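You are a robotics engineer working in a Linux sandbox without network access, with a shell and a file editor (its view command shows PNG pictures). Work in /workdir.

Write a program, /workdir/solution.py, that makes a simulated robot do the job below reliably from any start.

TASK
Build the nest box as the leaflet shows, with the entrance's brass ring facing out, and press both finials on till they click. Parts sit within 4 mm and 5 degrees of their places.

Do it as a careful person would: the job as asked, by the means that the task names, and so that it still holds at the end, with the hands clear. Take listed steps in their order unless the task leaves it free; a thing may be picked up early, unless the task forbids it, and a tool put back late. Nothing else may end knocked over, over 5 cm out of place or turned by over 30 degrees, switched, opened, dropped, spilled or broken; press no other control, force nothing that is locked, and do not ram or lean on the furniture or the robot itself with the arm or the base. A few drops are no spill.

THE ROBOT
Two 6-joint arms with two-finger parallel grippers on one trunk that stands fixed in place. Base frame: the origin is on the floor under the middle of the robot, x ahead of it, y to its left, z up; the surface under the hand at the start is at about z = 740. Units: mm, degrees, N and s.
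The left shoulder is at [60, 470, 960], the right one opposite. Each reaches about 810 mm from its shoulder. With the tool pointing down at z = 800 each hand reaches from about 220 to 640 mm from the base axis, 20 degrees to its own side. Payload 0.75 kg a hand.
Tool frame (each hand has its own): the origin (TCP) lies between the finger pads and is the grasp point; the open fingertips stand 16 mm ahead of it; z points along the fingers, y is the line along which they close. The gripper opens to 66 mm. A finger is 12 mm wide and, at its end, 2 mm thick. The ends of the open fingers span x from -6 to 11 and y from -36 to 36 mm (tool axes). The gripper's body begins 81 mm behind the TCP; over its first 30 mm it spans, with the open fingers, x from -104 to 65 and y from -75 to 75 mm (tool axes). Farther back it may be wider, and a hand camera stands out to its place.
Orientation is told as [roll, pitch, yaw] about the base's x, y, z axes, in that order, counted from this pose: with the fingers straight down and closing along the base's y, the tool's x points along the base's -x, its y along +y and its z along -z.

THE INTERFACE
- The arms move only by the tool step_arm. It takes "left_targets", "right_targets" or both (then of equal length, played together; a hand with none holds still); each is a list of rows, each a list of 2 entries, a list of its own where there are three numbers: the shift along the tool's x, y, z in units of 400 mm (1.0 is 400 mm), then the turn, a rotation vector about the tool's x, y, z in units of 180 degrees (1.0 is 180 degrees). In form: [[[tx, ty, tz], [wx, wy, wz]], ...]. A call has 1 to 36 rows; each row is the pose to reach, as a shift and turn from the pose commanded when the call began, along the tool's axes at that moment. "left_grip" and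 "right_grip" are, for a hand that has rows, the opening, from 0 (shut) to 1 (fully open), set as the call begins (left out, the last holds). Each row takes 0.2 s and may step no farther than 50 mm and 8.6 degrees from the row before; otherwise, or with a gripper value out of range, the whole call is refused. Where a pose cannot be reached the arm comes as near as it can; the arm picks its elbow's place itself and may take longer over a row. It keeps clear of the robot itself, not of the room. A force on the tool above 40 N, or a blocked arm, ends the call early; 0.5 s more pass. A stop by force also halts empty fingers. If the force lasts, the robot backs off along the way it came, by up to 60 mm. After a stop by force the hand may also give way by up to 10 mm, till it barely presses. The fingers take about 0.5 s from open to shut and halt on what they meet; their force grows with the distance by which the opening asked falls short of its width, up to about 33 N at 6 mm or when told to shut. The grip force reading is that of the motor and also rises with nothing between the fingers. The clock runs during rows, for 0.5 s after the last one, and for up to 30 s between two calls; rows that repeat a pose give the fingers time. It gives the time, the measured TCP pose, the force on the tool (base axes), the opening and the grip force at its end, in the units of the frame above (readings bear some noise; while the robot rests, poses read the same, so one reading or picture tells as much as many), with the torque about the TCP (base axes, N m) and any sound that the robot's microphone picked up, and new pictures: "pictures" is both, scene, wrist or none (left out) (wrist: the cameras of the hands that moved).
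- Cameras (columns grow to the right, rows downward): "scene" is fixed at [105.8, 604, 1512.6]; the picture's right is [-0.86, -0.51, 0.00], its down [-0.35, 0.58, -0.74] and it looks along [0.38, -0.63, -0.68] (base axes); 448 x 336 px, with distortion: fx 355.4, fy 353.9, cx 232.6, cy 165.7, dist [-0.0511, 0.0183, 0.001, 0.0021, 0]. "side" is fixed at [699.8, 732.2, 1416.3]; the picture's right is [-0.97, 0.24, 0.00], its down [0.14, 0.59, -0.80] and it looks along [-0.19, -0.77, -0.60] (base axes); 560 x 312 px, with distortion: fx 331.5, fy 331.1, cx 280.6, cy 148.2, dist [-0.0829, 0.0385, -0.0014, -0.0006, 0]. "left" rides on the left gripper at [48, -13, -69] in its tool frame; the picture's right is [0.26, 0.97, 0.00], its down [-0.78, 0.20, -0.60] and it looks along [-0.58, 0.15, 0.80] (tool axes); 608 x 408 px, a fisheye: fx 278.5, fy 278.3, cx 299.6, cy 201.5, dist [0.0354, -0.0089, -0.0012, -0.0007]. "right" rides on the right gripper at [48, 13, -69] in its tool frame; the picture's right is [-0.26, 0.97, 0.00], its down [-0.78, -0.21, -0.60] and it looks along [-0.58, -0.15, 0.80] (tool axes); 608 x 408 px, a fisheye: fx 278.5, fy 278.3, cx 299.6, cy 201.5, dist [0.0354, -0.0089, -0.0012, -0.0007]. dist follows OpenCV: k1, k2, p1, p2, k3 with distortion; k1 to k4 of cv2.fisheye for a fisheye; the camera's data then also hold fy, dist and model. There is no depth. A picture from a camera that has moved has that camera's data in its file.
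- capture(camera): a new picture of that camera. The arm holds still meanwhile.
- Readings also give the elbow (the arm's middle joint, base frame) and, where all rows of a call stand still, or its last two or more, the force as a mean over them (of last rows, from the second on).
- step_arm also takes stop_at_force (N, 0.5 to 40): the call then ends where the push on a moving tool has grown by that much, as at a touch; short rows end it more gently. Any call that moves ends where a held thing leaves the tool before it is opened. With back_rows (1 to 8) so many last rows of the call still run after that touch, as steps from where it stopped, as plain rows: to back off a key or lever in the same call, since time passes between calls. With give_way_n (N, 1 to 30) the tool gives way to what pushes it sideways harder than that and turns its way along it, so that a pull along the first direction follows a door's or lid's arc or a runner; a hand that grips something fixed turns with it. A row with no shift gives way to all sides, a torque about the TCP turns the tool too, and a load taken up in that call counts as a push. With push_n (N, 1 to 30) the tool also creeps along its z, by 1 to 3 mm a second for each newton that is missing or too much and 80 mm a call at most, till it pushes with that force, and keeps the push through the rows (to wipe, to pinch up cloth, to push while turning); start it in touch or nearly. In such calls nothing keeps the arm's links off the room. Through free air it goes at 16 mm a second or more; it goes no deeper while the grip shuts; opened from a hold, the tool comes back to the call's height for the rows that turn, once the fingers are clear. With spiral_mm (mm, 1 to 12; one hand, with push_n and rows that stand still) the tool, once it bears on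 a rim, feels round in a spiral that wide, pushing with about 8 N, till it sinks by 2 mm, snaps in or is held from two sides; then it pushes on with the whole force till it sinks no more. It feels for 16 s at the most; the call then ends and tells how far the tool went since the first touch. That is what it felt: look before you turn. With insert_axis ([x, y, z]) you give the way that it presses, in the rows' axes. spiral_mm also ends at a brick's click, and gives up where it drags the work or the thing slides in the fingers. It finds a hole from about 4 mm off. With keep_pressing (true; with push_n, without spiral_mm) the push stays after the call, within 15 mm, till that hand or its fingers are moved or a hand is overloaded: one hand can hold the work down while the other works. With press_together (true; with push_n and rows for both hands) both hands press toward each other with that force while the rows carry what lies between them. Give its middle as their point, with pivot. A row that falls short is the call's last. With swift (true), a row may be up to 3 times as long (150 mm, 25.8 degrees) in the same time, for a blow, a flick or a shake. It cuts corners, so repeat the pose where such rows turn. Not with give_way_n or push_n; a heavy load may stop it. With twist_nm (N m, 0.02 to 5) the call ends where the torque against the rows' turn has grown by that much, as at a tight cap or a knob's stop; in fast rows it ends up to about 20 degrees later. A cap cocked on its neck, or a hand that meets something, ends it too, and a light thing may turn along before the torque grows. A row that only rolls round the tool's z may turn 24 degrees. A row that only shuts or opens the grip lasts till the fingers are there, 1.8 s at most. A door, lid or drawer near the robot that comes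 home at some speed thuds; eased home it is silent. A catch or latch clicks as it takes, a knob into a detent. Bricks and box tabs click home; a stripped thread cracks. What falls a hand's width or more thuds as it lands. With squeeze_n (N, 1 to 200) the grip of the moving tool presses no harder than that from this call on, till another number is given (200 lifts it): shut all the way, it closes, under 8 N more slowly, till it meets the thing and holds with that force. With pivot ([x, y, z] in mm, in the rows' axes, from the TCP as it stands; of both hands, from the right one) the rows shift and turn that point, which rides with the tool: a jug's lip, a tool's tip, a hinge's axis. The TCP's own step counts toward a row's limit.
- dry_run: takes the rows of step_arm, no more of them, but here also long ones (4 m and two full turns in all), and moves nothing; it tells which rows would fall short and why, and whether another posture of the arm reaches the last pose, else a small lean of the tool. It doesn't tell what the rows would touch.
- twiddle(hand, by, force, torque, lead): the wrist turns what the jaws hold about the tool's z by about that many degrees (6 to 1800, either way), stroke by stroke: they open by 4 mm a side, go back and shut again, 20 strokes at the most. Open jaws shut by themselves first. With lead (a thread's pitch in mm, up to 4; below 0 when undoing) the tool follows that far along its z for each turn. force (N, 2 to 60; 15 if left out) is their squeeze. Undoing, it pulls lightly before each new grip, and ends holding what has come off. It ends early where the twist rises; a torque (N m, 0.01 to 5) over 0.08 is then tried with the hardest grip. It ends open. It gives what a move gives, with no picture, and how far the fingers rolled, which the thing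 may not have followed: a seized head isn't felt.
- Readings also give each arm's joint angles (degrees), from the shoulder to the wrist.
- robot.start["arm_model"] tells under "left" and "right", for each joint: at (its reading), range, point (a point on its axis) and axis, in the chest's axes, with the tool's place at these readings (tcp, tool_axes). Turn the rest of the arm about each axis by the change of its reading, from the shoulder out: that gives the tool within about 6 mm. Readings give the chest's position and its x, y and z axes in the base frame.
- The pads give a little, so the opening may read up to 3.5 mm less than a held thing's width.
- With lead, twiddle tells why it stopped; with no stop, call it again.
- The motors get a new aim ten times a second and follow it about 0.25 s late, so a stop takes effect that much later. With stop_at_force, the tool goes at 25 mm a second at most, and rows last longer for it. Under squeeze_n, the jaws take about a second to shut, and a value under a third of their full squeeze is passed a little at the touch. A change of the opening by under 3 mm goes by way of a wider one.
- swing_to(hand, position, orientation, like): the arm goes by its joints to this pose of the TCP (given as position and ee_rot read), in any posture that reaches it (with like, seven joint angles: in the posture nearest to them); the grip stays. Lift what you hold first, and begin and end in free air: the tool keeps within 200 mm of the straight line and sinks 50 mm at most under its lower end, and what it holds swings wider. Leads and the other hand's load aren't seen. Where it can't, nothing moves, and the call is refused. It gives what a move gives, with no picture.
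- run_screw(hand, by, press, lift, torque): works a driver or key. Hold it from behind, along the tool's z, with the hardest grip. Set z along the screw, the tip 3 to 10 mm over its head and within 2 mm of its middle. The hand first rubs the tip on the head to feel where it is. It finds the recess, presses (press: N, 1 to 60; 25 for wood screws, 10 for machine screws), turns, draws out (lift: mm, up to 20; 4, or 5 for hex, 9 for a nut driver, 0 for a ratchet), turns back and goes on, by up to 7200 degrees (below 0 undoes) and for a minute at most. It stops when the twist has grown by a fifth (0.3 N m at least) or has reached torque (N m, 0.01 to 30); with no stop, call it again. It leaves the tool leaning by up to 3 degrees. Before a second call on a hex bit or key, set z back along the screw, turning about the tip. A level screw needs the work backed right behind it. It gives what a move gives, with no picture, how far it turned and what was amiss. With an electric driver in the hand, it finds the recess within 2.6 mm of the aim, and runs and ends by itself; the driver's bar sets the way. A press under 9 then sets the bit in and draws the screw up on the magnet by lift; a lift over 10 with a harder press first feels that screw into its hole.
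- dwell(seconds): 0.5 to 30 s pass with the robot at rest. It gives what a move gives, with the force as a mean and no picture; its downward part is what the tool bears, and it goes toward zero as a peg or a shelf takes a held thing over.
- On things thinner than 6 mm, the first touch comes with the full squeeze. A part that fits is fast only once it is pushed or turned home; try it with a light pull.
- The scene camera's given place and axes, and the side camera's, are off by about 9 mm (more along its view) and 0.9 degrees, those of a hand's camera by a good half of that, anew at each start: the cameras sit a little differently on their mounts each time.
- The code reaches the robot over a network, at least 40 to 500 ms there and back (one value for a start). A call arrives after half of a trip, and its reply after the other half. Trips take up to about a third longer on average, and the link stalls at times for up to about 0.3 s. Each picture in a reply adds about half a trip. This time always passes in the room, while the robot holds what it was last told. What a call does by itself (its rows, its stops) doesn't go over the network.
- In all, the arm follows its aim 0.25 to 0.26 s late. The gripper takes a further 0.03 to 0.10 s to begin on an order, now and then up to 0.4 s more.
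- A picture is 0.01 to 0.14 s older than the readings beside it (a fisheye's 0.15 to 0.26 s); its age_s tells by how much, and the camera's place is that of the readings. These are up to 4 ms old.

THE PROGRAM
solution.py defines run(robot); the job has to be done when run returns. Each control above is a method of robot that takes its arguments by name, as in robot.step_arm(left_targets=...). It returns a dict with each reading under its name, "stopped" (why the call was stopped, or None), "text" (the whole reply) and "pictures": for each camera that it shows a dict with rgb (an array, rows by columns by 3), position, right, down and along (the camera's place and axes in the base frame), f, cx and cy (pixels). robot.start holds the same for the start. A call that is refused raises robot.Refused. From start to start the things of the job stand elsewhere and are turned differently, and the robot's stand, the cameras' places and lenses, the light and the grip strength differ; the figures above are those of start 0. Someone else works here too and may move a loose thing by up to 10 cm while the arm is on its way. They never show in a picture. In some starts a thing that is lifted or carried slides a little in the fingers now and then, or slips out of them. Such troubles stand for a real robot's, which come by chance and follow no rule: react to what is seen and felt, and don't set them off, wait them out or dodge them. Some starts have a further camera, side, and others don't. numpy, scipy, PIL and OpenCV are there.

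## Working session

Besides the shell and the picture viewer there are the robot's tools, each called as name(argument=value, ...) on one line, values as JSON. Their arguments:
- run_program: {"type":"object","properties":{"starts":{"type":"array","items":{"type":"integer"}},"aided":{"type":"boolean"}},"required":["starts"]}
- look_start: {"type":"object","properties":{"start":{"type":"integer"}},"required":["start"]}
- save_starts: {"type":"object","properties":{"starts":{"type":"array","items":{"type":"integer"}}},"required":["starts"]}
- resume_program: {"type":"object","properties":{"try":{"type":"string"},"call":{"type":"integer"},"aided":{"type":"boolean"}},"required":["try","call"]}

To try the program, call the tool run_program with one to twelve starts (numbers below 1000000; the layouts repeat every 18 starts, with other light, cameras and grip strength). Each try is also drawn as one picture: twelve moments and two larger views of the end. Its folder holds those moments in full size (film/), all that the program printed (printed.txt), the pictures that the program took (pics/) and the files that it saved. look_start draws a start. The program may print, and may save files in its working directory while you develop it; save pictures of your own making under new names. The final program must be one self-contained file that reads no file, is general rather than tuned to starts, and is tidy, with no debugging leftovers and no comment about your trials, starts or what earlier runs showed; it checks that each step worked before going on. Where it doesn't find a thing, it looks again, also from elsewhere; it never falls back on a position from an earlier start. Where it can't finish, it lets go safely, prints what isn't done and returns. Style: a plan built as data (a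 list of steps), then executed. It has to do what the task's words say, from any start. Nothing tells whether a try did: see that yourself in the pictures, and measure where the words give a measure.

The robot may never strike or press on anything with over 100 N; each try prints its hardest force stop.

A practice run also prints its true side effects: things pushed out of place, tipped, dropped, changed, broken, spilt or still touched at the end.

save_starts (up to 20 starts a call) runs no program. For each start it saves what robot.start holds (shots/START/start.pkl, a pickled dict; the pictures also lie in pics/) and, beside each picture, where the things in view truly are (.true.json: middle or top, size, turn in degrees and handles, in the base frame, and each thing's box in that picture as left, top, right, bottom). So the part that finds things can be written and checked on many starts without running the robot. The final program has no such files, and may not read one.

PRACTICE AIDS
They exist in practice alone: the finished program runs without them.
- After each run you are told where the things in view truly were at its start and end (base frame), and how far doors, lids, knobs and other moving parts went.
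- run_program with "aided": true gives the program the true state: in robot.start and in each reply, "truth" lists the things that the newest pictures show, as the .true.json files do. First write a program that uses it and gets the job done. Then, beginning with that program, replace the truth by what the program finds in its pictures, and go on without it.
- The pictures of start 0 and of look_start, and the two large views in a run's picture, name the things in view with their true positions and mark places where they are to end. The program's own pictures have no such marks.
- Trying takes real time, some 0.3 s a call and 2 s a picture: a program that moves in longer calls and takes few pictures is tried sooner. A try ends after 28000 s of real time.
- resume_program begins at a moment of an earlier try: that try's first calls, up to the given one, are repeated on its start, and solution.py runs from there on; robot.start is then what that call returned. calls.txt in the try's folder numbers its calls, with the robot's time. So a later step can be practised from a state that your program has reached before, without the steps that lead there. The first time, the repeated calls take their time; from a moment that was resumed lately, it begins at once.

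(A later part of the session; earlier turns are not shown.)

View /workdir/v/all_scene.png

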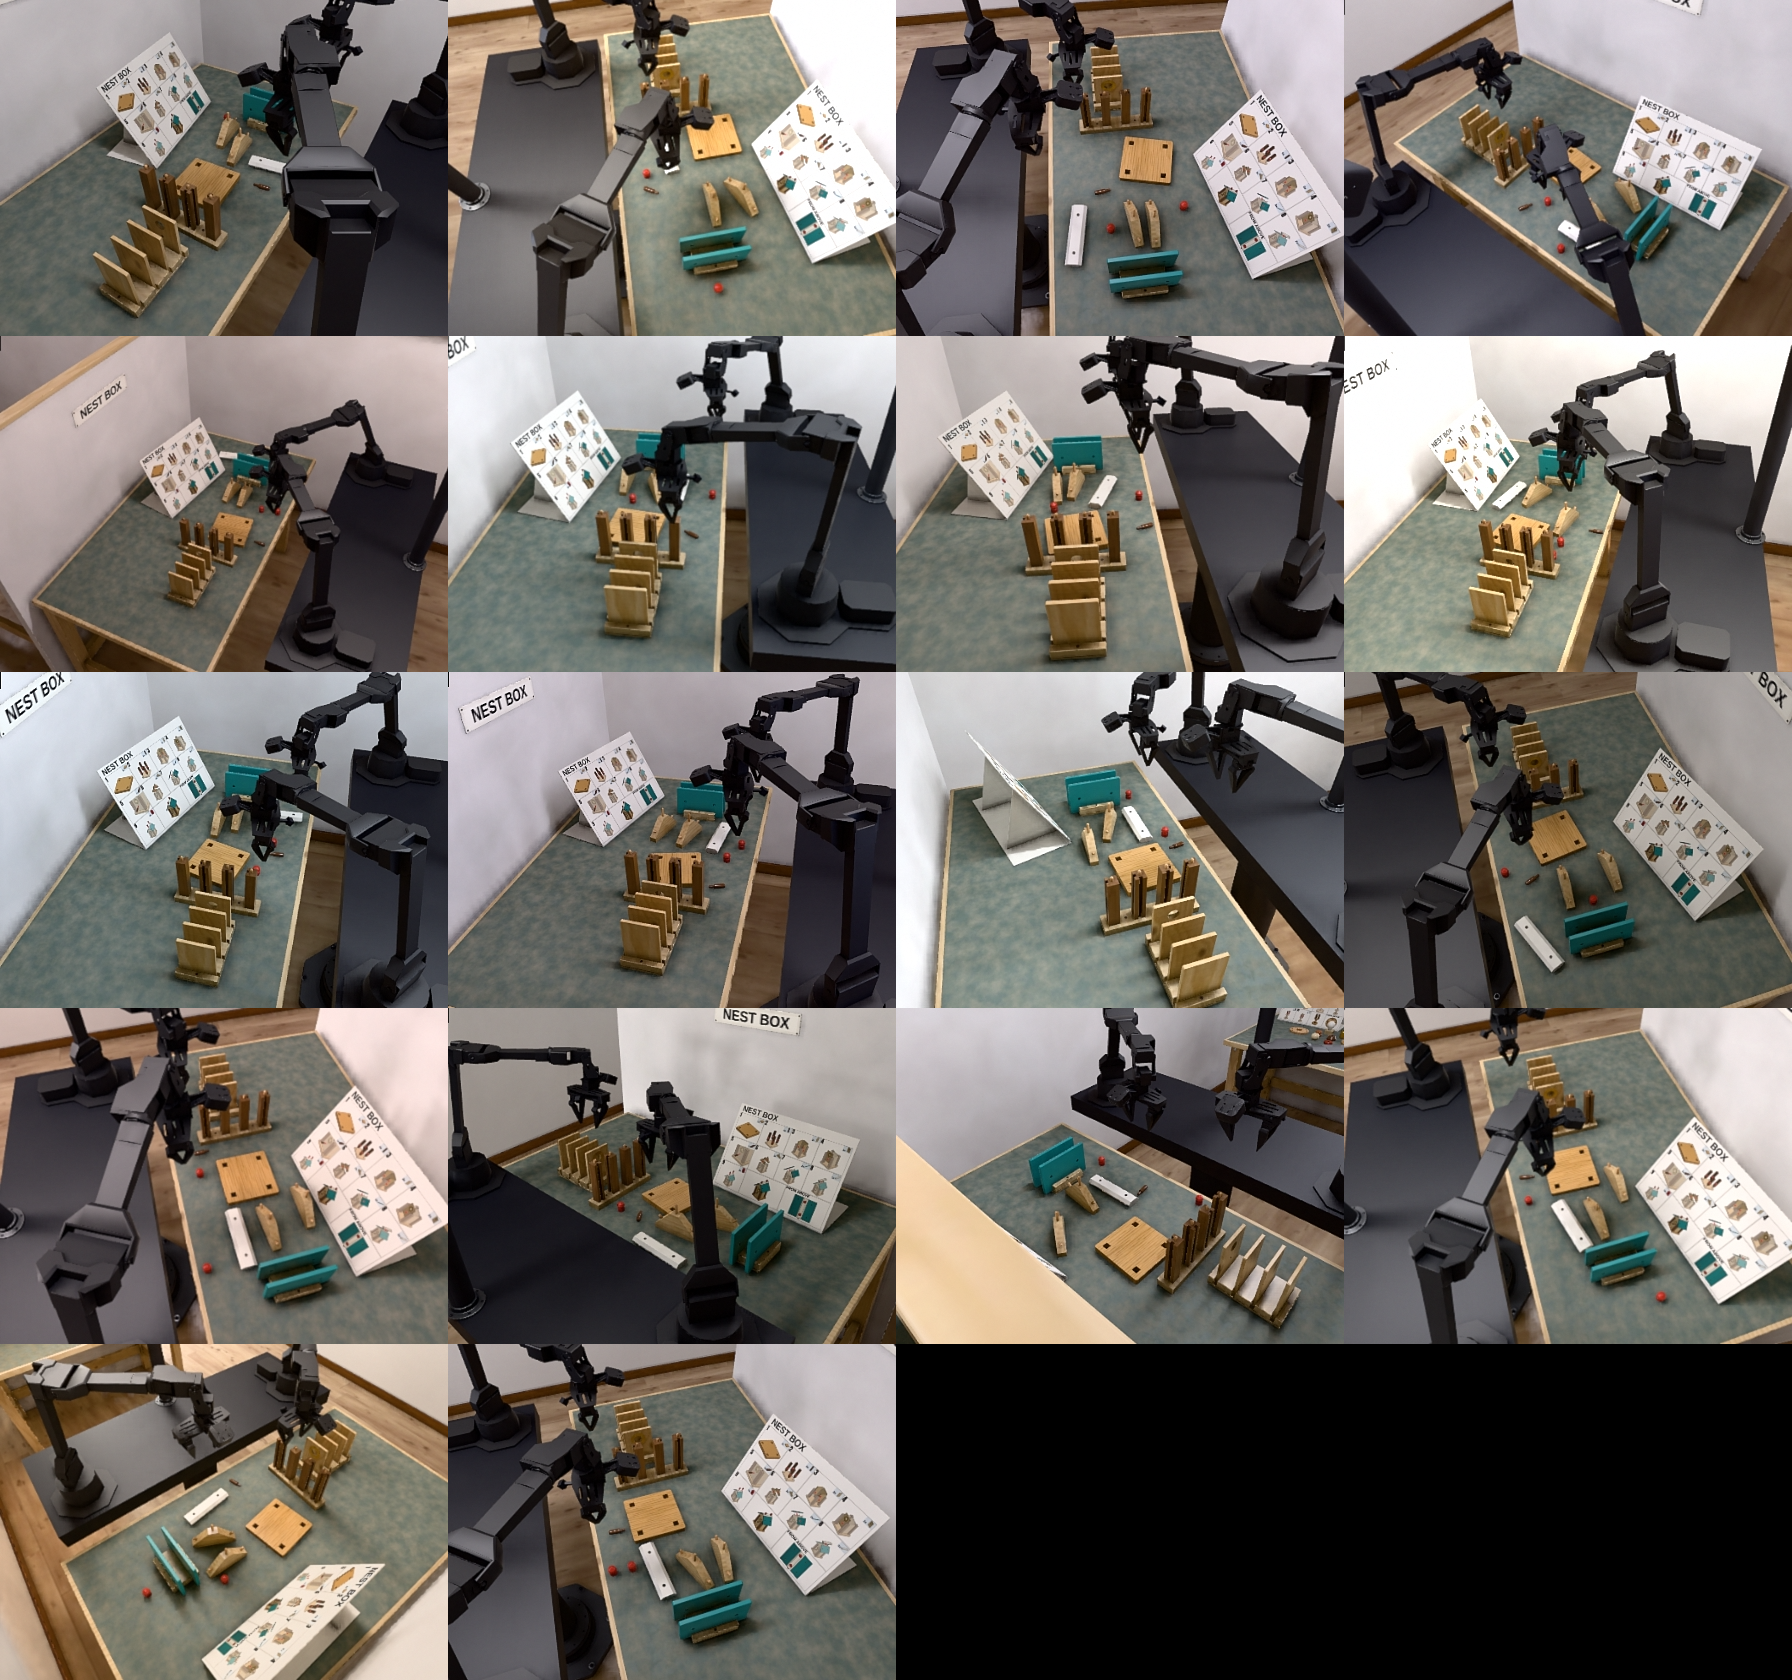

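```bash
cd /workdir; python3 -c "
import json,glob,pickle
for s in range(18):
    seen={}
    for f in glob.glob(f'shots/{s}/pics/*.true.json'):
        for t in json.load(open(f))['things']:
            seen[(t['name'],tuple(t['centre']))]=t
    o=''
    for k in sorted(seen):
        t=seen[k]
        if t['name'] in('plain wall','grooved post','teal roof board'): continue
        o+=' %s(%d,%d,%d)'%(t['name'].split()[1][:3],t['centre'][0],t['centre'][1],t['yaw'])
    st=pickle.load(open(f'shots/{s}/start.pkl','rb'))
    print(s,o)
    print('    ',[t['yaw'] for k,t in sorted(seen.items()) if t['name']=='grooved post'],st['left_position'],st['right_position'],st['chest position'],[(c,p['rgb'].shape[:2],p['f'],p['cx'],p['cy']) for c,p in st['pictures'].items() if c in ('left','right')])
"
```

```text
0  wal(510,255,0) flo(560,15,-86) gab(545,-169,-86) gab(624,-224,-83) fin(677,-300,-51) per(410,-64,-82) rid(405,-160,-171)
     [-90.0, 90.0, 0.0, -90.0] [280.7, 74.4, 1071.7] [303.1, -183.2, 1079.3] [-0.2, -0.1, 959.9] [('right', (408, 608), 278.5, 299.6, 201.5), ('left', (408, 608), 278.5, 299.6, 201.5)]
1  wal(410,355,0) flo(530,131,-89) gab(471,-113,-89) gab(564,-104,-66) fin(290,27,86) per(296,-31,-122) rid(361,106,98)
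     [-90.0, 90.0, 0.0, -90.0] [346.5, 233.7, 1019.9] [349.8, -50.8, 984.1] [0.0, 0.1, 960.0] [('right', (408, 608), 278.5, 299.6, 201.5), ('left', (408, 608), 278.5, 299.6, 201.5)]
2  wal(460,305,0) flo(558,54,-104) gab(486,-157,-83) gab(541,-165,-91) fin(642,-120,50) per(407,-40,-83) rid(321,-171,-99)
     [-90.0, 90.0, 0.0, -90.0] [363.3, 207.5, 997.5] [280.8, -72.6, 1087.0] [0.0, 0.2, 960.1] [('right', (408, 608), 278.5, 299.6, 201.5), ('left', (408, 608), 278.5, 299.6, 201.5)]
3  wal(460,405,0) flo(564,160,-7) gab(447,-18,-94) gab(587,-74,-115) fin(399,127,102) per(338,176,-114) rid(359,-59,-89)
     [-90.0, 90.0, 0.0, -90.0] [456.2, 377.8, 1039.4] [289.8, -7.3, 1045.9] [-0.1, -0.1, 960.1] [('right', (408, 608), 278.5, 299.6, 201.5), ('left', (408, 608), 278.5, 299.6, 201.5)]
4  wal(560,305,0) flo(539,56,-173) gab(564,-161,-90) gab(633,-164,-96) fin(462,-113,-47) per(398,77,-92) rid(728,-436,13)
     [-90.0, 90.0, 0.0, -90.0] [322.6, 146.6, 1062.7] [399.0, -124.1, 960.8] [0.1, -0.1, 960.0] [('right', (408, 608), 278.5, 299.6, 201.5), ('left', (408, 608), 278.5, 299.6, 201.5)]
5  wal(460,355,0) flo(517,137,-7) gab(483,-72,-68) gab(590,-114,-92) fin(287,-64,-150) per(342,142,-121) rid(401,-89,-94)
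     [-90.0, 90.0, 0.0, -90.0] [370.7, 334.4, 986.7] [287.6, -37.7, 1049.3] [-0.0, -0.1, 960.1] [('right', (408, 608), 278.5, 299.6, 201.5), ('left', (408, 608), 278.5, 299.6, 201.5)]
6  wal(460,305,0) flo(485,88,101) gab(494,-158,-102) gab(553,-139,-86) fin(557,-37,-89) per(286,72,-72) rid(403,-123,72)
     [-90.0, 90.0, 0.0, -90.0] [317.4, 157.4, 1055.9] [333.6, -118.3, 1052.2] [-0.0, -0.0, 959.9] [('right', (408, 608), 278.5, 299.6, 201.5), ('left', (408, 608), 278.5, 299.6, 201.5)]
7  wal(460,305,0) flo(534,71,-100) gab(391,-23,-105) gab(544,-152,-116) fin(386,150,45) per(281,-9,-88) rid(653,-135,76)
     [-90.0, 90.0, 0.0, -90.0] [309.0, 173.1, 1068.4] [337.9, -105.5, 1004.3] [-0.0, 0.2, 959.9] [('right', (408, 608), 278.5, 299.6, 201.5), ('left', (408, 608), 278.5, 299.6, 201.5)]
8  wal(510,305,0) flo(567,66,-13) gab(553,-167,-87) gab(610,-124,-90) fin(438,74,27) per(390,-21,-84) rid(418,-217,-177)
     [-90.0, 90.0, 0.0, -90.0] [395.0, 206.8, 995.1] [344.1, -80.9, 999.6] [0.1, -0.1, 959.9] [('right', (408, 608), 278.5, 299.6, 201.5), ('left', (408, 608), 278.5, 299.6, 201.5)]
9  wal(510,205,0) flo(534,-32,105) gab(543,-232,-107) gab(644,-247,-106) fin(352,-211,58) per(393,17,-70) rid(438,-243,-96)
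     [-90.0, 90.0, 0.0, -90.0] [324.0, 143.0, 1060.1] [313.0, -166.2, 1056.5] [-0.1, 0.0, 959.9] [('right', (408, 608), 278.5, 299.6, 201.5), ('left', (408, 608), 278.5, 299.6, 201.5)]
10  wal(460,255,0) flo(434,2,-176) gab(473,-214,-115) gab(561,-132,-92) fin(315,-130,-90) per(303,-64,-81) rid(386,-203,92)
     [-90.0, 90.0, 0.0, -90.0] [275.7, 89.3, 1064.3] [369.6, -195.0, 998.6] [-0.1, -0.1, 959.9] [('right', (408, 608), 278.5, 299.6, 201.5), ('left', (408, 608), 278.5, 299.6, 201.5)]
11  wal(460,305,0) flo(458,52,100) gab(443,-138,-92) gab(589,-121,-86) fin(278,-36,121) per(355,-79,-66) rid(325,-284,113)
     [-90.0, 90.0, 0.0, -90.0] [319.5, 153.9, 1070.7] [344.3, -83.3, 1019.8] [-0.1, 0.0, 960.0] [('right', (408, 608), 278.5, 299.6, 201.5), ('left', (408, 608), 278.5, 299.6, 201.5)]
12  wal(460,305,0) flo(464,25,-91) gab(474,-156,-87) gab(593,-117,-90) fin(281,-227,-46) per(349,159,-88) rid(390,-165,-90)
     [-90.0, 90.0, 0.0, -90.0] [312.2, 168.5, 1056.2] [281.7, -67.0, 1077.7] [0.0, -0.0, 960.1] [('right', (408, 608), 278.5, 299.6, 201.5), ('left', (408, 608), 278.5, 299.6, 201.5)]
13  wal(410,255,0) flo(506,-10,170) gab(374,-126,-85) gab(476,-199,-73) fin(349,86,-32) per(359,13,-57) rid(272,-147,-93)
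     [-90.0, 90.0, 0.0, -90.0] [362.3, 208.2, 1016.3] [342.0, -90.7, 992.2] [-0.1, 0.1, 959.9] [('right', (408, 608), 278.5, 299.6, 201.5), ('left', (408, 608), 278.5, 299.6, 201.5)]
14  wal(460,305,0) flo(553,80,-3) gab(519,-173,-95) gab(660,-109,-127) fin(285,108,80) per(359,-61,-82) rid(423,-129,91)
     [-90.0, 90.0, 0.0, -90.0] [348.4, 231.9, 1066.7] [345.0, -79.2, 990.9] [-0.0, 0.0, 960.2] [('right', (408, 608), 278.5, 299.6, 201.5), ('left', (408, 608), 278.5, 299.6, 201.5)]
15  wal(460,305,0) flo(452,37,178) gab(477,-158,-84) gab(579,-58,-86) fin(294,-40,-112) per(308,53,-101) rid(400,-158,-76)
     [-90.0, 90.0, 0.0, -90.0] [340.4, 244.1, 1092.8] [341.1, -93.7, 1029.7] [0.0, -0.1, 960.0] [('right', (408, 608), 278.5, 299.6, 201.5), ('left', (408, 608), 278.5, 299.6, 201.5)]
16  wal(410,255,0) flo(523,-9,-81) gab(431,-211,-117) gab(521,-225,-92) fin(564,-265,85) per(281,-5,-74) rid(305,-153,-83)
     [-90.0, 90.0, 0.0, -90.0] [392.6, 143.0, 961.7] [322.7, -146.3, 1031.4] [0.1, -0.2, 960.0] [('right', (408, 608), 278.5, 299.6, 201.5), ('left', (408, 608), 278.5, 299.6, 201.5)]
17  wal(510,255,0) flo(489,0,180) gab(547,-221,-69) gab(633,-212,-95) fin(328,-153,143) per(367,-20,-94) rid(448,-187,-84)
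     [-90.0, 90.0, 0.0, -90.0] [370.3, 194.4, 1010.5] [336.2, -111.4, 996.1] [-0.1, -0.1, 960.1] [('right', (408, 608), 278.5, 299.6, 201.5), ('left', (408, 608), 278.5, 299.6, 201.5)]
```

look_start(start=2)

```text
time: 0.0
left_position: [363.3, 207.5, 997.5]
left_ee_rot: [0.4, 0.3, -0.1]
left_force: [-1.2, -0.3, -0.1]
left_wrist_torque: [0.02, 0.01, -0.01]
left_gripper_width: 65.8
left_finger_force: 0.1
left_joint angles: [40.9, 9.2, 0.0, 90.2, -0.1, 81.0, 40.8]
left_elbow: [138.6, 400.7, 1246.4]
right_position: [280.8, -72.6, 1087.0]
right_ee_rot: [-0.6, 0.4, 0.1]
right_force: [0.3, 0.7, 0.6]
right_wrist_torque: [-0.03, -0.03, -0.03]
right_gripper_width: 65.9
right_finger_force: 0.0
right_joint angles: [60.9, 21.5, 0.0, 55.2, 0.1, 104.1, 60.8]
right_elbow: [142.3, -327.7, 1215.9]
chest position: [0.0, 0.2, 960.1]
chest axes: [[1.0, 0.0, 0.0], [0.0, 1.0, 0.0], [0.0, 0.0, 1.0]]
pictures: runs/002_start2/pics/000_scene.png, runs/002_start2/pics/000_right.png, runs/002_start2/pics/000_left.png, runs/002_start2/pics/000_side.png
```

View /workdir/runs/002_start2/pics/000_scene.png

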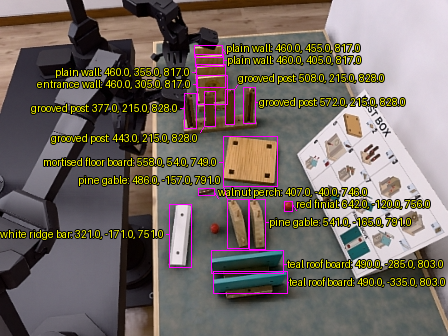

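```bash
mkdir -p /workdir/dev; cd /workdir/dev; cat > base.py <<'EOF'
import math, time
import numpy as np
import cv2
from scipy.spatial.transform import Rotation as Rot

R0 = np.diag([-1.0, 1.0, -1.0])
def unit(v):
    v = np.asarray(v, float); return v / np.linalg.norm(v)
def rotvec(v): return cv2.Rodrigues(np.asarray(v, float))[0]
def logrot(R): return Rot.from_matrix(R).as_rotvec()
def rx(d): return rotvec([math.radians(d), 0, 0])
def ry(d): return rotvec([0, math.radians(d), 0])
def rz(d): return rotvec([0, 0, math.radians(d)])
def pose(p=(0, 0, 0), R=None):
    T = np.eye(4); T[:3, 3] = p
    if R is not None: T[:3, :3] = R
    return T
def inv(T): return pose(-T[:3, :3].T @ T[:3, 3], T[:3, :3].T)
def apply(T, P): return np.asarray(P, float) @ T[:3, :3].T + T[:3, 3]
def ortho(R):
    u, _, vt = np.linalg.svd(R); return u @ vt
def tool_pose(r, h):
    return pose(r[h + '_position'], Rot.from_euler('xyz', r[h + '_ee_rot'], degrees=True).as_matrix() @ R0)
def cam_pose(p):
    return pose(p['position'], ortho(np.array([p['right'], p['down'], p['along']], float).T))
def project(p, P):
    P = np.asarray(P, float); k = p['dist']
    if p['model'] == 'fisheye':
        r = np.hypot(P[..., 0], P[..., 1]) + 1e-9
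        t = np.arctan2(r, P[..., 2]); t2 = t * t
        s = t * (1 + t2 * (k[0] + t2 * (k[1] + t2 * (k[2] + t2 * k[3])))) / r
        x, y = P[..., 0] * s, P[..., 1] * s
    else:
        a, b = P[..., 0] / P[..., 2], P[..., 1] / P[..., 2]; r2 = a * a + b * b
        s = 1 + r2 * (k[0] + r2 * (k[1] + r2 * k[4]))
        x = a * s + 2 * k[2] * a * b + k[3] * (r2 + 2 * a * a)
        y = b * s + k[2] * (r2 + 2 * b * b) + 2 * k[3] * a * b
    return np.stack([x * p['f'] + p['cx'], y * p['fy'] + p['cy']], -1)
def rays(p, uv):
    uv = np.asarray(uv, float); k = p['dist']
    x, y = (uv[..., 0] - p['cx']) / p['f'], (uv[..., 1] - p['cy']) / p['fy']
    if p['model'] == 'fisheye':
        d = np.hypot(x, y) + 1e-9; t = d.copy()
        for _ in range(8):
            t2 = t * t
            t = d / (1 + t2 * (k[0] + t2 * (k[1] + t2 * (k[2] + t2 * k[3]))))
        return np.stack([x / d * np.sin(t), y / d * np.sin(t), np.cos(t)], -1)
    a, b = x.copy(), y.copy()
    for _ in range(8):
        r2 = a * a + b * b; s = 1 + r2 * (k[0] + r2 * (k[1] + r2 * k[4]))
        a, b = (x - 2 * k[2] * a * b - k[3] * (r2 + 2 * a * a)) / s, (y - k[2] * (r2 + 2 * b * b) - 2 * k[3] * a * b) / s
    v = np.stack([a, b, np.ones_like(a)], -1)
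    return v / np.linalg.norm(v, axis=-1, keepdims=True)
EOF
cat > tri.py <<'EOF'
from base import *
import pickle
s=pickle.load(open('../shots/0/start.pkl','rb'))
def tri(obs):
    A=np.zeros((3,3));b=np.zeros(3)
    for c,uv in obs:
        p=s['pictures'][c];T=cam_pose(p);d=T[:3,:3]@rays(p,np.array(uv)/3.)
        M=np.eye(3)-np.outer(d,d);A+=M;b+=M@T[:3,3]
    return np.linalg.solve(A,b).round()
print('leaflet bl',tri([('scene',(468,502)),('side',(626,577))]))
print('leaflet tl',tri([('scene',(289,262)),('side',(390,392))]))
print('leaflet tr',tri([('scene',(509,97)),('side',(367,190))]))
def onplane(c,uv,z):
    p=s['pictures'][c];T=cam_pose(p);d=T[:3,:3]@rays(p,np.array(uv)/3.);return (T[:3,3]+d*(z-T[2,3])/d[2]).round()
print(onplane('scene',(634,305),740),onplane('scene',(468,502),740),onplane('side',(422,642),740))
print('table',onplane('side',(878,237),740),onplane('side',(1315,935),740),onplane('side',(222,935),740),onplane('scene',(605,190),740),onplane('scene',(1073,322),740))
print('beam',tri([('scene',(1178,300)),('side',(962,183))]))
# true vs read camera: floor corners
for c,uv in [('left',(600,587)),('left',(796,605)),('left',(616,734)),('left',(787,750)),('right',(1221,677)),('scene',(596,493)),('scene',(690,528))]: print(c,onplane(c,uv,758))
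for h in ('left','right'):
    print((inv(tool_pose(s,h))@cam_pose(s['pictures'][h])).round(4))
EOF
python3 tri.py
```

```text
leaflet bl [739.  23. 743.]
leaflet tl [ 886.   50. 1002.]
leaflet tr [ 959. -372. 1000.]
[ 805. -398.  740.] [744.  17. 740.] [925.  63. 740.]
table [ 303. -639.  740.] [302. 495. 740.] [1042.  315.  740.] [1030. -655.  740.] [ 290. -661.  740.]
beam [ 173. -636.  822.]
left [537. -34. 758.]
left [521.  81. 758.]
left [658. -19. 758.]
left [641.  96. 758.]
right [642. -60. 758.]
scene [622. -49. 758.]
scene [510. -55. 758.]
[[ 2.55300e-01 -7.76000e-01 -5.76800e-01  4.80659e+01]
 [ 9.66900e-01  2.04500e-01  1.52800e-01 -1.24908e+01]
 [-6.00000e-04 -5.96600e-01  8.02500e-01 -6.98609e+01]
 [ 0.00000e+00  0.00000e+00  0.00000e+00  1.00000e+00]]
[[ -0.2561  -0.7756  -0.5769  47.3595]
 [  0.9667  -0.2055  -0.1528  12.1599]
 [  0.      -0.5968   0.8024 -69.0022]
 [  0.       0.       0.       1.    ]]
```

```bash
cd /workdir/dev; cat > kin0.py <<'EOF'
SIDE = {'left': -1.0, 'right': 1.0}
SHOULDER = {'left': np.array([60.0, 470.0, 960.0]), 'right': np.array([60.0, -470.0, 960.0])}
UPPER, BEND, FORE, HAND = math.hypot(300, 60), math.degrees(math.atan2(60, 300)), 300.0, 200.0
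def fk(h, q):
    s = SIDE[h]
    A = rz(s * q[0]); p = SHOULDER[h] + A @ ry(q[1] + BEND) @ [0, 0, UPPER]
    B = A @ ry(q[1] + q[2]); p = p + B @ [0, 0, FORE]
    C = B @ rz(s * q[3]) @ ry(q[4]) @ rz(s * q[5])
    return pose(p + C[:, 2] * HAND, C)
def ik(h, T):
    s = SIDE[h]; w = T[:3, 3] - HAND * T[:3, 2] - SHOULDER[h]
    d = np.linalg.norm(w)
    if d > UPPER + FORE - 0.5: return None
    head = math.degrees(math.atan2(w[1], w[0]))
    lean = math.degrees(math.atan2(math.hypot(w[0], w[1]), w[2]))
    a = math.degrees(math.acos((UPPER ** 2 + d * d - FORE ** 2) / (2 * UPPER * d)))
    b = math.degrees(math.acos((FORE ** 2 + d * d - UPPER ** 2) / (2 * FORE * d)))
    q2 = lean - a - BEND; q4 = lean + b - q2
    M = (rz(head) @ ry(q2 + q4)).T @ T[:3, :3]
    q5 = math.degrees(math.atan2(M[1, 2], M[0, 2])); q6 = math.degrees(math.acos(np.clip(M[2, 2], -1, 1)))
    q7 = math.degrees(math.atan2(M[2, 1], -M[2, 0]))
    return np.array([s * head, q2, q4, s * q5, q6, s * q7])
def aim(p, heading, tilt=0.0, roll=0.0):
    """Tool pose: fingers tilted from straight down toward heading; roll 180 puts the camera on top."""
    return pose(p, rz(heading) @ ry(-tilt) @ R0 @ rz(roll))
EOF
cat > expl.py <<'EOF'
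import pickle
class Ex:
    def __init__(s, robot):
        s.r = robot; s.last = robot.start; s.log = [('start', {}, robot.start)]
        s.cmd = {h: tool_pose(robot.start, h) for h in SIDE}
    def call(s, name, **kw):
        r = getattr(s.r, name)(**kw); s.log.append((name, kw, r))
        if 'left_position' in r: s.last = r
        if r.get('stopped'): print('STOP', r['stopped'])
        return r
    def rows(s, h, Ts, step=45., ang=8.):
        out = []; A = s.cmd[h]
        for B in Ts:
            w = logrot(A[:3, :3].T @ B[:3, :3]); d = B[:3, 3] - A[:3, 3]
            n = max(1, int(math.ceil(max(np.linalg.norm(d) / step, np.degrees(np.linalg.norm(w)) / ang))))
            out += [pose(A[:3, 3] + d * i / n, A[:3, :3] @ rotvec(w * i / n)) for i in range(1, n + 1)]
            A = B
        return out
    def go(s, h, Ts, grip=None, hold=1, step=45., ang=8., **kw):
        if not isinstance(Ts, list): Ts = [Ts]
        P = s.rows(h, Ts, step, ang); P += [P[-1]] * hold
        while P:
            part, P = P[:20], P[20:]
            rel = [inv(s.cmd[h]) @ T for T in part]
            a = {h + '_targets': [[(T[:3, 3] / 400).tolist(), (logrot(T[:3, :3]) / math.pi).tolist()] for T in rel]}
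            if grip is not None: a[h + '_grip'] = grip
            if not P: a.update(kw)
            r = s.call('step_arm', **a); s.cmd[h] = part[-1]
        T = tool_pose(r, h)
        print(len(s.log) - 1, h, 't', r['time'], 'cmd', s.cmd[h][:3, 3].round(1), 'err', (T[:3, 3] - s.cmd[h][:3, 3]).round(1), np.degrees(logrot(T[:3, :3] @ s.cmd[h][:3, :3].T)).round(1), 'F', r[h + '_force'], 'q', r[h + '_joint angles'], 'w', r[h+'_gripper_width'])
        return r
    def viaq(s, h, T, **kw):
        q0, q1 = ik(h, s.cmd[h]), ik(h, T)
        n = int(np.abs(q1 - q0).max() / 15) + 1
        A = s.cmd[h]
        return s.go(h, [pose(A[:3, 3] + (T[:3, 3] - A[:3, 3]) * i / n, fk(h, q0 + (q1 - q0) * i / n)[:3, :3]) for i in range(1, n + 1)], **kw)
    def shot(s, c):
        return s.call('capture', camera=c)
    def save(s):
        pickle.dump(s.log, open('log.pkl', 'wb'))
EOF
cat > e1.py <<'EOF'
def run(robot):
    e = Ex(robot)
    try:
        t0 = time.time()
        def see(h, p, hd, tilt=0, roll=0, via=False):
            T = aim(p, hd, tilt, roll)
            if ik(h, T) is None: print('unreachable', h, p, hd, tilt); return
            (e.viaq if via else e.go)(h, T, hold=2); e.shot(h)
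        # right arm: parts
        see('right', (300, -31, 800), 30, 0)
        see('right', (280, -60, 780), 60, 10)
        see('right', (270, -10, 790), 60, 10)
        see('right', (300, -60, 900), 30, 0)
        see('right', (400, -113, 860), 0, 10)
        see('right', (400, -113, 830), 0, 30)
        see('right', (440, -130, 920), 0, 0)
        see('right', (440, -190, 900), 80, 0)
        see('right', (440, -350, 920), 80, 10)
        see('right', (440, -350, 860), 80, 20)
        see('right', (440, -350, 930), 0, 0)
        see('right', (440, -250, 1000), 10, 0)
        see('right', (560, -200, 930), 10, 25)
        see('right', (560, -200, 1050), 20, 50, 170, True)
        for p in [(690, -190, 980), (680, -90, 980), (660, 10, 980), (630, 50, 980), (620, 50, 940), (620, -60, 985), (660, -190, 970)]:
            see('right', p, 12, 65, 170)
        see('right', (560, -200, 1050), 20, 50, 170)
        see('right', (350, -250, 1050), 20, 0, 0, True)
        # left arm
        see('left', (330, 265, 950), 0, 0)
        see('left', (400, 230, 950), -45, 0)
        see('left', (420, 300, 950), -90, 0)
        see('left', (470, 150, 930), -45, 20)
        see('left', (470, 150, 830), -20, 20)
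        see('left', (470, 150, 960), -20, 20)
        see('left', (420, 230, 980), 70, 0)
        see('left', (410, 300, 950), 80, 0)
        see('left', (330, 420, 950), 0, 0)
        see('left', (300, 150, 960), -30, 0)
        see('left', (300, 110, 820), -30, 0)
        see('left', (300, 110, 1000), -30, 0)
        print('real', time.time() - t0, time.process_time())
        import os; print(os.getcwd(), os.cpu_count())
        print(e.log[2][2]['text']); print(e.log[1][2]['text']); print(list(e.log[2][2]))
    finally:
        e.save()
EOF
cat base.py kin0.py expl.py e1.py > ../solution.py
```

```text
(no output)
```

run_program(starts=[1], aided=true)

```text
start 1: the program ran to its end; ended at 79 s after 66 calls; force stops 0; side effects: none; picture: runs/003_start1/film.png
truly, at the start (base frame, mm): mortised floor board middle [530.0, 131.0, 749.0], turned -89.0 degrees; grooved post middle [327.0, 265.0, 828.0], turned -90.0 degrees; grooved post middle [393.0, 265.0, 828.0], turned 90.0 degrees; grooved post middle [458.0, 265.0, 828.0], turned 0.0 degrees; grooved post middle [522.0, 265.0, 828.0], turned -90.0 degrees; entrance wall middle [410.0, 355.0, 817.0], turned 0.0 degrees; plain wall middle [410.0, 405.0, 817.0], turned 0.0 degrees; plain wall middle [410.0, 455.0, 817.0], turned 0.0 degrees; plain wall middle [410.0, 505.0, 817.0], turned 0.0 degrees; walnut perch middle [296.0, -31.0, 746.0], turned -122.0 degrees; pine gable middle [471.0, -113.0, 791.0], turned -89.0 degrees; pine gable middle [564.0, -104.0, 791.0], turned -66.0 degrees; teal roof board middle [440.0, -235.0, 803.0], turned -3.0 degrees; teal roof board middle [440.0, -285.0, 803.0], turned -3.0 degrees; white ridge bar middle [361.0, 106.0, 751.0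], turned 98.0 degrees; red finial middle [290.0, 27.0, 756.0], turned 86.0 degrees
truly, at the end (base frame, mm): mortised floor board middle [530.0, 131.0, 749.0], turned -89.0 degrees; grooved post middle [327.0, 265.0, 828.0], turned -90.0 degrees; grooved post middle [393.0, 265.0, 828.0], turned 90.0 degrees; grooved post middle [458.0, 265.0, 828.0], turned 0.0 degrees; grooved post middle [522.0, 265.0, 828.0], turned -90.0 degrees; entrance wall middle [410.0, 355.0, 817.0], turned 0.0 degrees; plain wall middle [410.0, 405.0, 817.0], turned 0.0 degrees; plain wall middle [410.0, 455.0, 817.0], turned 0.0 degrees; plain wall middle [410.0, 505.0, 817.0], turned 0.0 degrees; walnut perch middle [296.0, -31.0, 746.0], turned -122.0 degrees; pine gable middle [471.0, -113.0, 791.0], turned -89.0 degrees; pine gable middle [564.0, -104.0, 791.0], turned -66.0 degrees; teal roof board middle [440.0, -235.0, 803.0], turned -3.0 degrees; teal roof board middle [440.0, -285.0, 803.0], turned -3.0 degrees; white ridge bar middle [361.0, 106.0, 751.0], turned 98.0 degrees; red finial middle [290.0, 27.0, 756.0], turned 86.0 degrees
. 950.] err [-0.7  1.1  2.3] [-0.4 -0.6  0.2] F [-14.1, 9.0, -4.4] q [35.1, 13.0, 0.0, 93.9, 0.0, 72.5, -9.7] w 66.1
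47 left t 57.4 cmd [420. 300. 950.] err [ 0.2 -0.4 -9.3] [0.4 1.4 0.2] F [16.1, -9.1, 1.4] q [25.2, 12.0, 0.0, 97.6, 0.2, 71.9, -64.7] w 66.1
49 left t 60.0 cmd [470. 150. 930.] err [-1.2  3.6  3.5] [-0.1  0.3 -0. ] F [-12.7, 11.2, -0.5] q [36.5, 21.6, 0.0, 87.0, 3.9, 52.0, -10.4] w 66.1
51 left t 62.0 cmd [470. 150. 830.] err [ 3.  -0.7  8. ] [-0.3 -0.6 -0. ] F [3.1, -2.4, 7.4] q [40.5, 30.7, 0.0, 92.2, -11.3, 38.2, 28.2] w 66.1
53 left t 63.8 cmd [470. 150. 960.] err [ -0.9   2.9 -18.2] [1.5 1.4 0. ] F [-0.5, 0.8, -8.5] q [40.5, 22.8, 0.0, 83.1, -8.4, 57.7, 23.8] w 66.1
55 left t 67.4 cmd [420. 230. 980.] err [  2.3  -2.  -10.3] [ 0.7  1.  -0.6] F [16.9, -12.2, 1.6] q [33.7, 17.3, 0.0, 84.2, 0.0, 79.8, 103.1] w 66.1
57 left t 69.0 cmd [410. 300. 950.] err [ 0.8 -1.7 -8.3] [ 0.5  1.  -0.3] F [15.2, -8.8, 0.4] q [26.1, 10.4, 0.0, 99.7, 0.0, 71.1, 105.7] w 66.1
59 left t 72.4 cmd [330. 420. 950.] err [ 0.9 -2.3 -3.4] [-0.4  0.9  0.2] F [15.1, -3.7, 1.0] q [10.6, -10.5, 0.0, 124.0, 0.6, 67.3, 10.5] w 66.1
61 left t 75.0 cmd [300. 150. 960.] err [-1.8  2.3  2. ] [-0.2 -0.4  0.1] F [-8.9, 12.6, -3.8] q [53.2, 9.4, 0.0, 97.0, -0.2, 73.2, 23.4] w 66.1
63 left t 77.1 cmd [300. 110. 820.] err [0.9 1.1 5.4] [-0.2 -0.3 -0. ] F [-2.8, 6.3, 4.0] q [56.2, 26.7, 0.0, 99.2, -0.2, 53.8, 26.3] w 66.1
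65 left t 79.0 cmd [ 300.  110. 1000.] err [  2.   -0.1 -13.6] [1.6 0.7 0.1] F [0.8, 1.0, -9.4] q [56.2, 16.7, 0.0, 81.8, -0.2, 83.2, 26.3] w 66.1
real 116.93995594978333 1.626126244
/workdir/runs/003_start1 2
taken
time: 2.0
left_position: [346.5, 233.7, 1019.8]
left_ee_rot: [0.3, 0.4, 0.0]
left_force: [0.9, -0.7, 1.2]
left_mean force: [1.15, -1.16, 2.02]
left_wrist_torque: [0.1, 0.29, -0.02]
left_gripper_width: 66.1
left_finger_force: 0.2
left_joint angles: [39.5, 3.1, 0.0, 94.0, 0.1, 83.5, 39.4]
left_elbow: [119.6, 422.1, 1255.1]
right_position: [302.9, -26.6, 807.0]
right_ee_rot: [0.3, -0.9, 29.7]
right_force: [1.9, 3.0, 5.2]
right_mean force: [1.11, 2.23, 4.52]
right_wrist_torque: [-0.31, 0.14, -0.04]
right_gripper_width: 66.2
right_finger_force: 0.0
right_joint angles: [61.3, 40.2, 0.0, 78.4, -0.2, 60.5, 31.6]
right_elbow: [176.7, -258.0, 1155.1]
right joints allow a turn about the tool's z of: [140.0, -200.0]
chest position: [0.0, 0.1, 960.0]
chest axes: [[1.0, 0.0, 0.0], [0.0, 1.0, 0.0], [0.0, 0.0, 1.0]]
['stopped', 'text', 'taken', 'truth', 'pictures']
```

```bash
cd /workdir; ls runs/003_start1 runs/003_start1/pics | tr '\n' ' '; head -24 runs/003_start1/printed.txt; head -5 runs/003_start1/calls.txt | cut -c1-300
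cat > dev/mont.py <<'EOF'
import sys
from PIL import Image, ImageDraw
def mont(files, out, cols=3, scale=1.0, crop=None):
    ims=[Image.open(f).convert('RGB') for f in files]
    if crop: ims=[i.crop(crop) for i in ims]
    w=int(max(i.width for i in ims)*scale); h=int(max(i.height for i in ims)*scale)
    W=Image.new('RGB',(w*cols,h*((len(ims)+cols-1)//cols)))
    for k,(i,f) in enumerate(zip(ims,files)):
        i=i.resize((int(i.width*scale),int(i.height*scale)),Image.LANCZOS)
        ImageDraw.Draw(i).text((3,3),f.split('/')[-1],fill=(255,255,0))
        W.paste(i,((k%cols)*w,(k//cols)*h))
    W.save(out)
if __name__=='__main__':
    mont(sys.argv[4:],sys.argv[1],int(sys.argv[2]),float(sys.argv[3]))
EOF
python3 dev/mont.py v/m.png 3 1 $(ls runs/003_start1/pics/*right.png | sed -n 2,13p);python3 dev/mont.py v/m2.png 3 1 $(ls runs/003_start1/pics/*right.png | sed -n 14,25p); python3 dev/mont.py v/m3.png 3 1 $(ls runs/003_start1/pics/*left.png | sed -n 2,13p)
```

```text
runs/003_start1: calls.txt film film.png log.pkl pics printed.txt solution.py  runs/003_start1/pics: 000_left.json 000_left.png 000_right.json 000_right.png 000_scene.json 000_scene.png 000_side.json 000_side.png 002_right.json 002_right.png 004_right.json 004_right.png 007_right.json 007_right.png 009_right.json 009_right.png 011_right.json 011_right.png 014_right.json 014_right.png 016_right.json 016_right.png 019_right.json 019_right.png 021_right.json 021_right.png 023_right.json 023_right.png 026_right.json 026_right.png 028_right.json 028_right.png 030_right.json 030_right.png 034_right.json 034_right.png 036_right.json 036_right.png 039_right.json 039_right.png 041_right.json 041_right.png 043_right.json 043_right.png 046_right.json 046_right.png 050_right.json 050_right.png 052_left.json 052_left.png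 054_left.json 054_left.png 057_left.json 057_left.png 059_left.json 059_left.png 061_left.json 061_left.png 064_left.json 064_left.png 066_left.json 066_left.png 069_left.json 069_left.png 071_left.json 071_left.png 074_left.json 074_left.png 076_left.json 076_left.png 078_left.json 078_left.png 1 right t 2.0 cmd [300. -31. 800.] err [2.9 4.4 7. ] [ 0.7 -0.6 -0.3] F [1.9, 3.0, 5.2] q [61.3, 40.2, 0.0, 78.4, -0.2, 60.5, 31.6] w 66.2
3 right t 4.0 cmd [280. -60. 780.] err [ 0.3 -1.7 -9.6] [-1.2  0.3 -0.3] F [7.7, 13.3, -6.4] q [61.9, 34.0, 0.0, 99.8, -1.2, 37.4, 3.0] w 66.2
5 right t 5.6 cmd [270. -10. 790.] err [2.1 0.2 4.1] [ 0.3 -0.4 -0.1] F [-6.2, -15.3, 3.7] q [65.8, 36.6, 0.0, 89.1, -1.8, 43.9, 7.1] w 66.2
7 right t 7.6 cmd [300. -60. 900.] err [ -2.   -2.  -11.8] [-1.2  0.7  0.5] F [-1.2, 0.0, -7.6] q [59.8, 28.7, 0.0, 82.0, 0.0, 70.6, 29.2] w 66.2
9 right t 9.6 cmd [ 400. -113.  860.] err [0.2 3.1 7.1] [ 1.  -0.5  0.4] F [-0.4, -1.3, 5.3] q [49.6, 29.0, 0.0, 86.6, -8.7, 57.0, 53.5] w 66.2
11 right t 11.4 cmd [ 400. -113.  830.] err [2.3 1.8 2.6] [ 0.3 -0.2 -0.5] F [3.3, 4.7, 2.6] q [56.0, 29.2, 0.0, 99.5, -39.8, 40.4, 84.9] w 66.2
13 right t 13.4 cmd [ 440. -130.  920.] err [0.9 1.  2.9] [ 0.3 -0.3  0. ] F [-15.3, -13.3, -3.4] q [41.8, 33.4, 0.0, 67.2, 0.1, 79.0, 41.8] w 66.2
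15 right t 16.8 cmd [ 440. -190.  900.] err [ -1.7   1.5 -10.3] [-0.5  1.3 -0.3] F [14.8, 12.2, -2.2] q [36.5, 28.5, 0.0, 82.2, 0.4, 70.6, -43.4] w 66.2
17 right t 18.8 cmd [ 440. -350.  920.] err [  0.8   2.3 -11.5] [ 0.5  1.3 -0.1] F [15.3, 4.1, -1.2] q [12.8, 12.1, 0.0, 104.8, 11.4, 60.8, -72.4] w 66.2
19 right t 20.4 cmd [ 440. -350.  860.] err [2.1 2.9 3.2] [ 0.8 -0.5 -0. ] F [1.1, 1.3, 5.9] q [8.2, 15.1, 0.0, 112.9, 26.8, 48.1, -89.2] w 66.2
21 right t 23.8 cmd [ 440. -350.  930.] err [-1.7 -0.5 -1.3] [ 0.8  0.3 -0. ] F [-8.5, -3.2, -3.9] q [17.1, 11.7, 0.0, 100.5, 0.9, 67.9, 16.7] w 66.2
23 right t 25.6 cmd [ 440. -250. 1000.] err [ 0.4 -3.4  2.2] [ 0.9 -0.1  0. ] F [-13.5, -7.9, -6.0] q [29.3, 15.4, 0.0, 80.6, 0.8, 83.5, 19.2] w 66.2
25 right t 27.7 cmd [ 560. -200.  930.] err [-2.5 -1.8  1.1] [ 0.6  0.3 -0.1] F [-12.8, -8.5, -1.1] q [31.2, 28.9, 0.0, 76.9, -10.6, 51.2, 26.4] w 66.2
28 right t 34.8 cmd [ 560. -200. 1050.] err [  2.3  -0.1 -13.7] [ 0.   1.7 -0.1] F [9.2, 5.0, -4.6] q [31.0, 14.0, 0.0, 89.1, -16.1, 29.9, -168.0] w 66.2
30 right t 36.8 cmd [ 690. -190.  980.] err [-3.8  1.   2.2] [0.5 0.6 0.1] F [-13.8, -7.3, 4.2] q [28.3, 36.7, 0.0, 72.1, -63.0, 16.0, -120.3] w 66.2
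32 right t 38.6 cmd [680. -90. 980.] err [-1.2 -0.4  3.2] [0.7 0.3 0.2] F [-18.4, -16.1, 0.5] q [37.6, 47.8, 0.0, 51.6, -53.4, 28.6, -128.2] w 66.2
unreachable right (660, 10, 980) 12 65
unreachable right (630, 50, 980) 12 65
unreachable right (620, 50, 940) 12 65
34 right t 40.2 cmd [620. -60. 985.] err [  0.6   0.  -21.1] [-0.7  1.6  0. ] F [18.1, 16.8, -4.2] q [44.1, 43.3, 0.0, 63.1, -65.5, 31.6, -112.8] w 66.2
36 right t 42.2 cmd [ 660. -190.  970.] err [  1.7   0.7 -20.8] [-0.2  1.7 -0. ] F [15.4, 10.0, -6.5] q [29.7, 35.3, 0.0, 80.7, -83.9, 15.8, -98.0] w 66.2
38 right t 44.0 cmd [ 560. -200. 1050.] err [  3.2  -0.1 -12.2] [ 0.   1.2 -0.3] F [15.6, 8.7, 0.4] q [31.1, 14.0, 0.0, 89.0, -17.0, 29.7, -167.3] w 66.2
41 right t 51.0 cmd [ 350. -250. 1050.] err [ 2.7  0.5 -4.8] [0.2 0.4 0.3] F [13.4, 8.7, 3.0] q [36.8, 1.5, 0.0, 91.0, 0.4, 87.7, 16.4] w 66.2
43 left t 52.6 cmd [330. 265. 950.] err [ 2.4 -0.2 -5.9] [ 0.8  1.  -0.2] F [11.7, -10.4, 0.1] q [37.0, 1.6, 0.0, 110.8, 0.0, 68.9, 36.8] w 66.1
1 2.0 s step_arm
2 2.2 s capture
3 4.0 s step_arm
4 4.2 s capture
5 5.6 s step_arm
```

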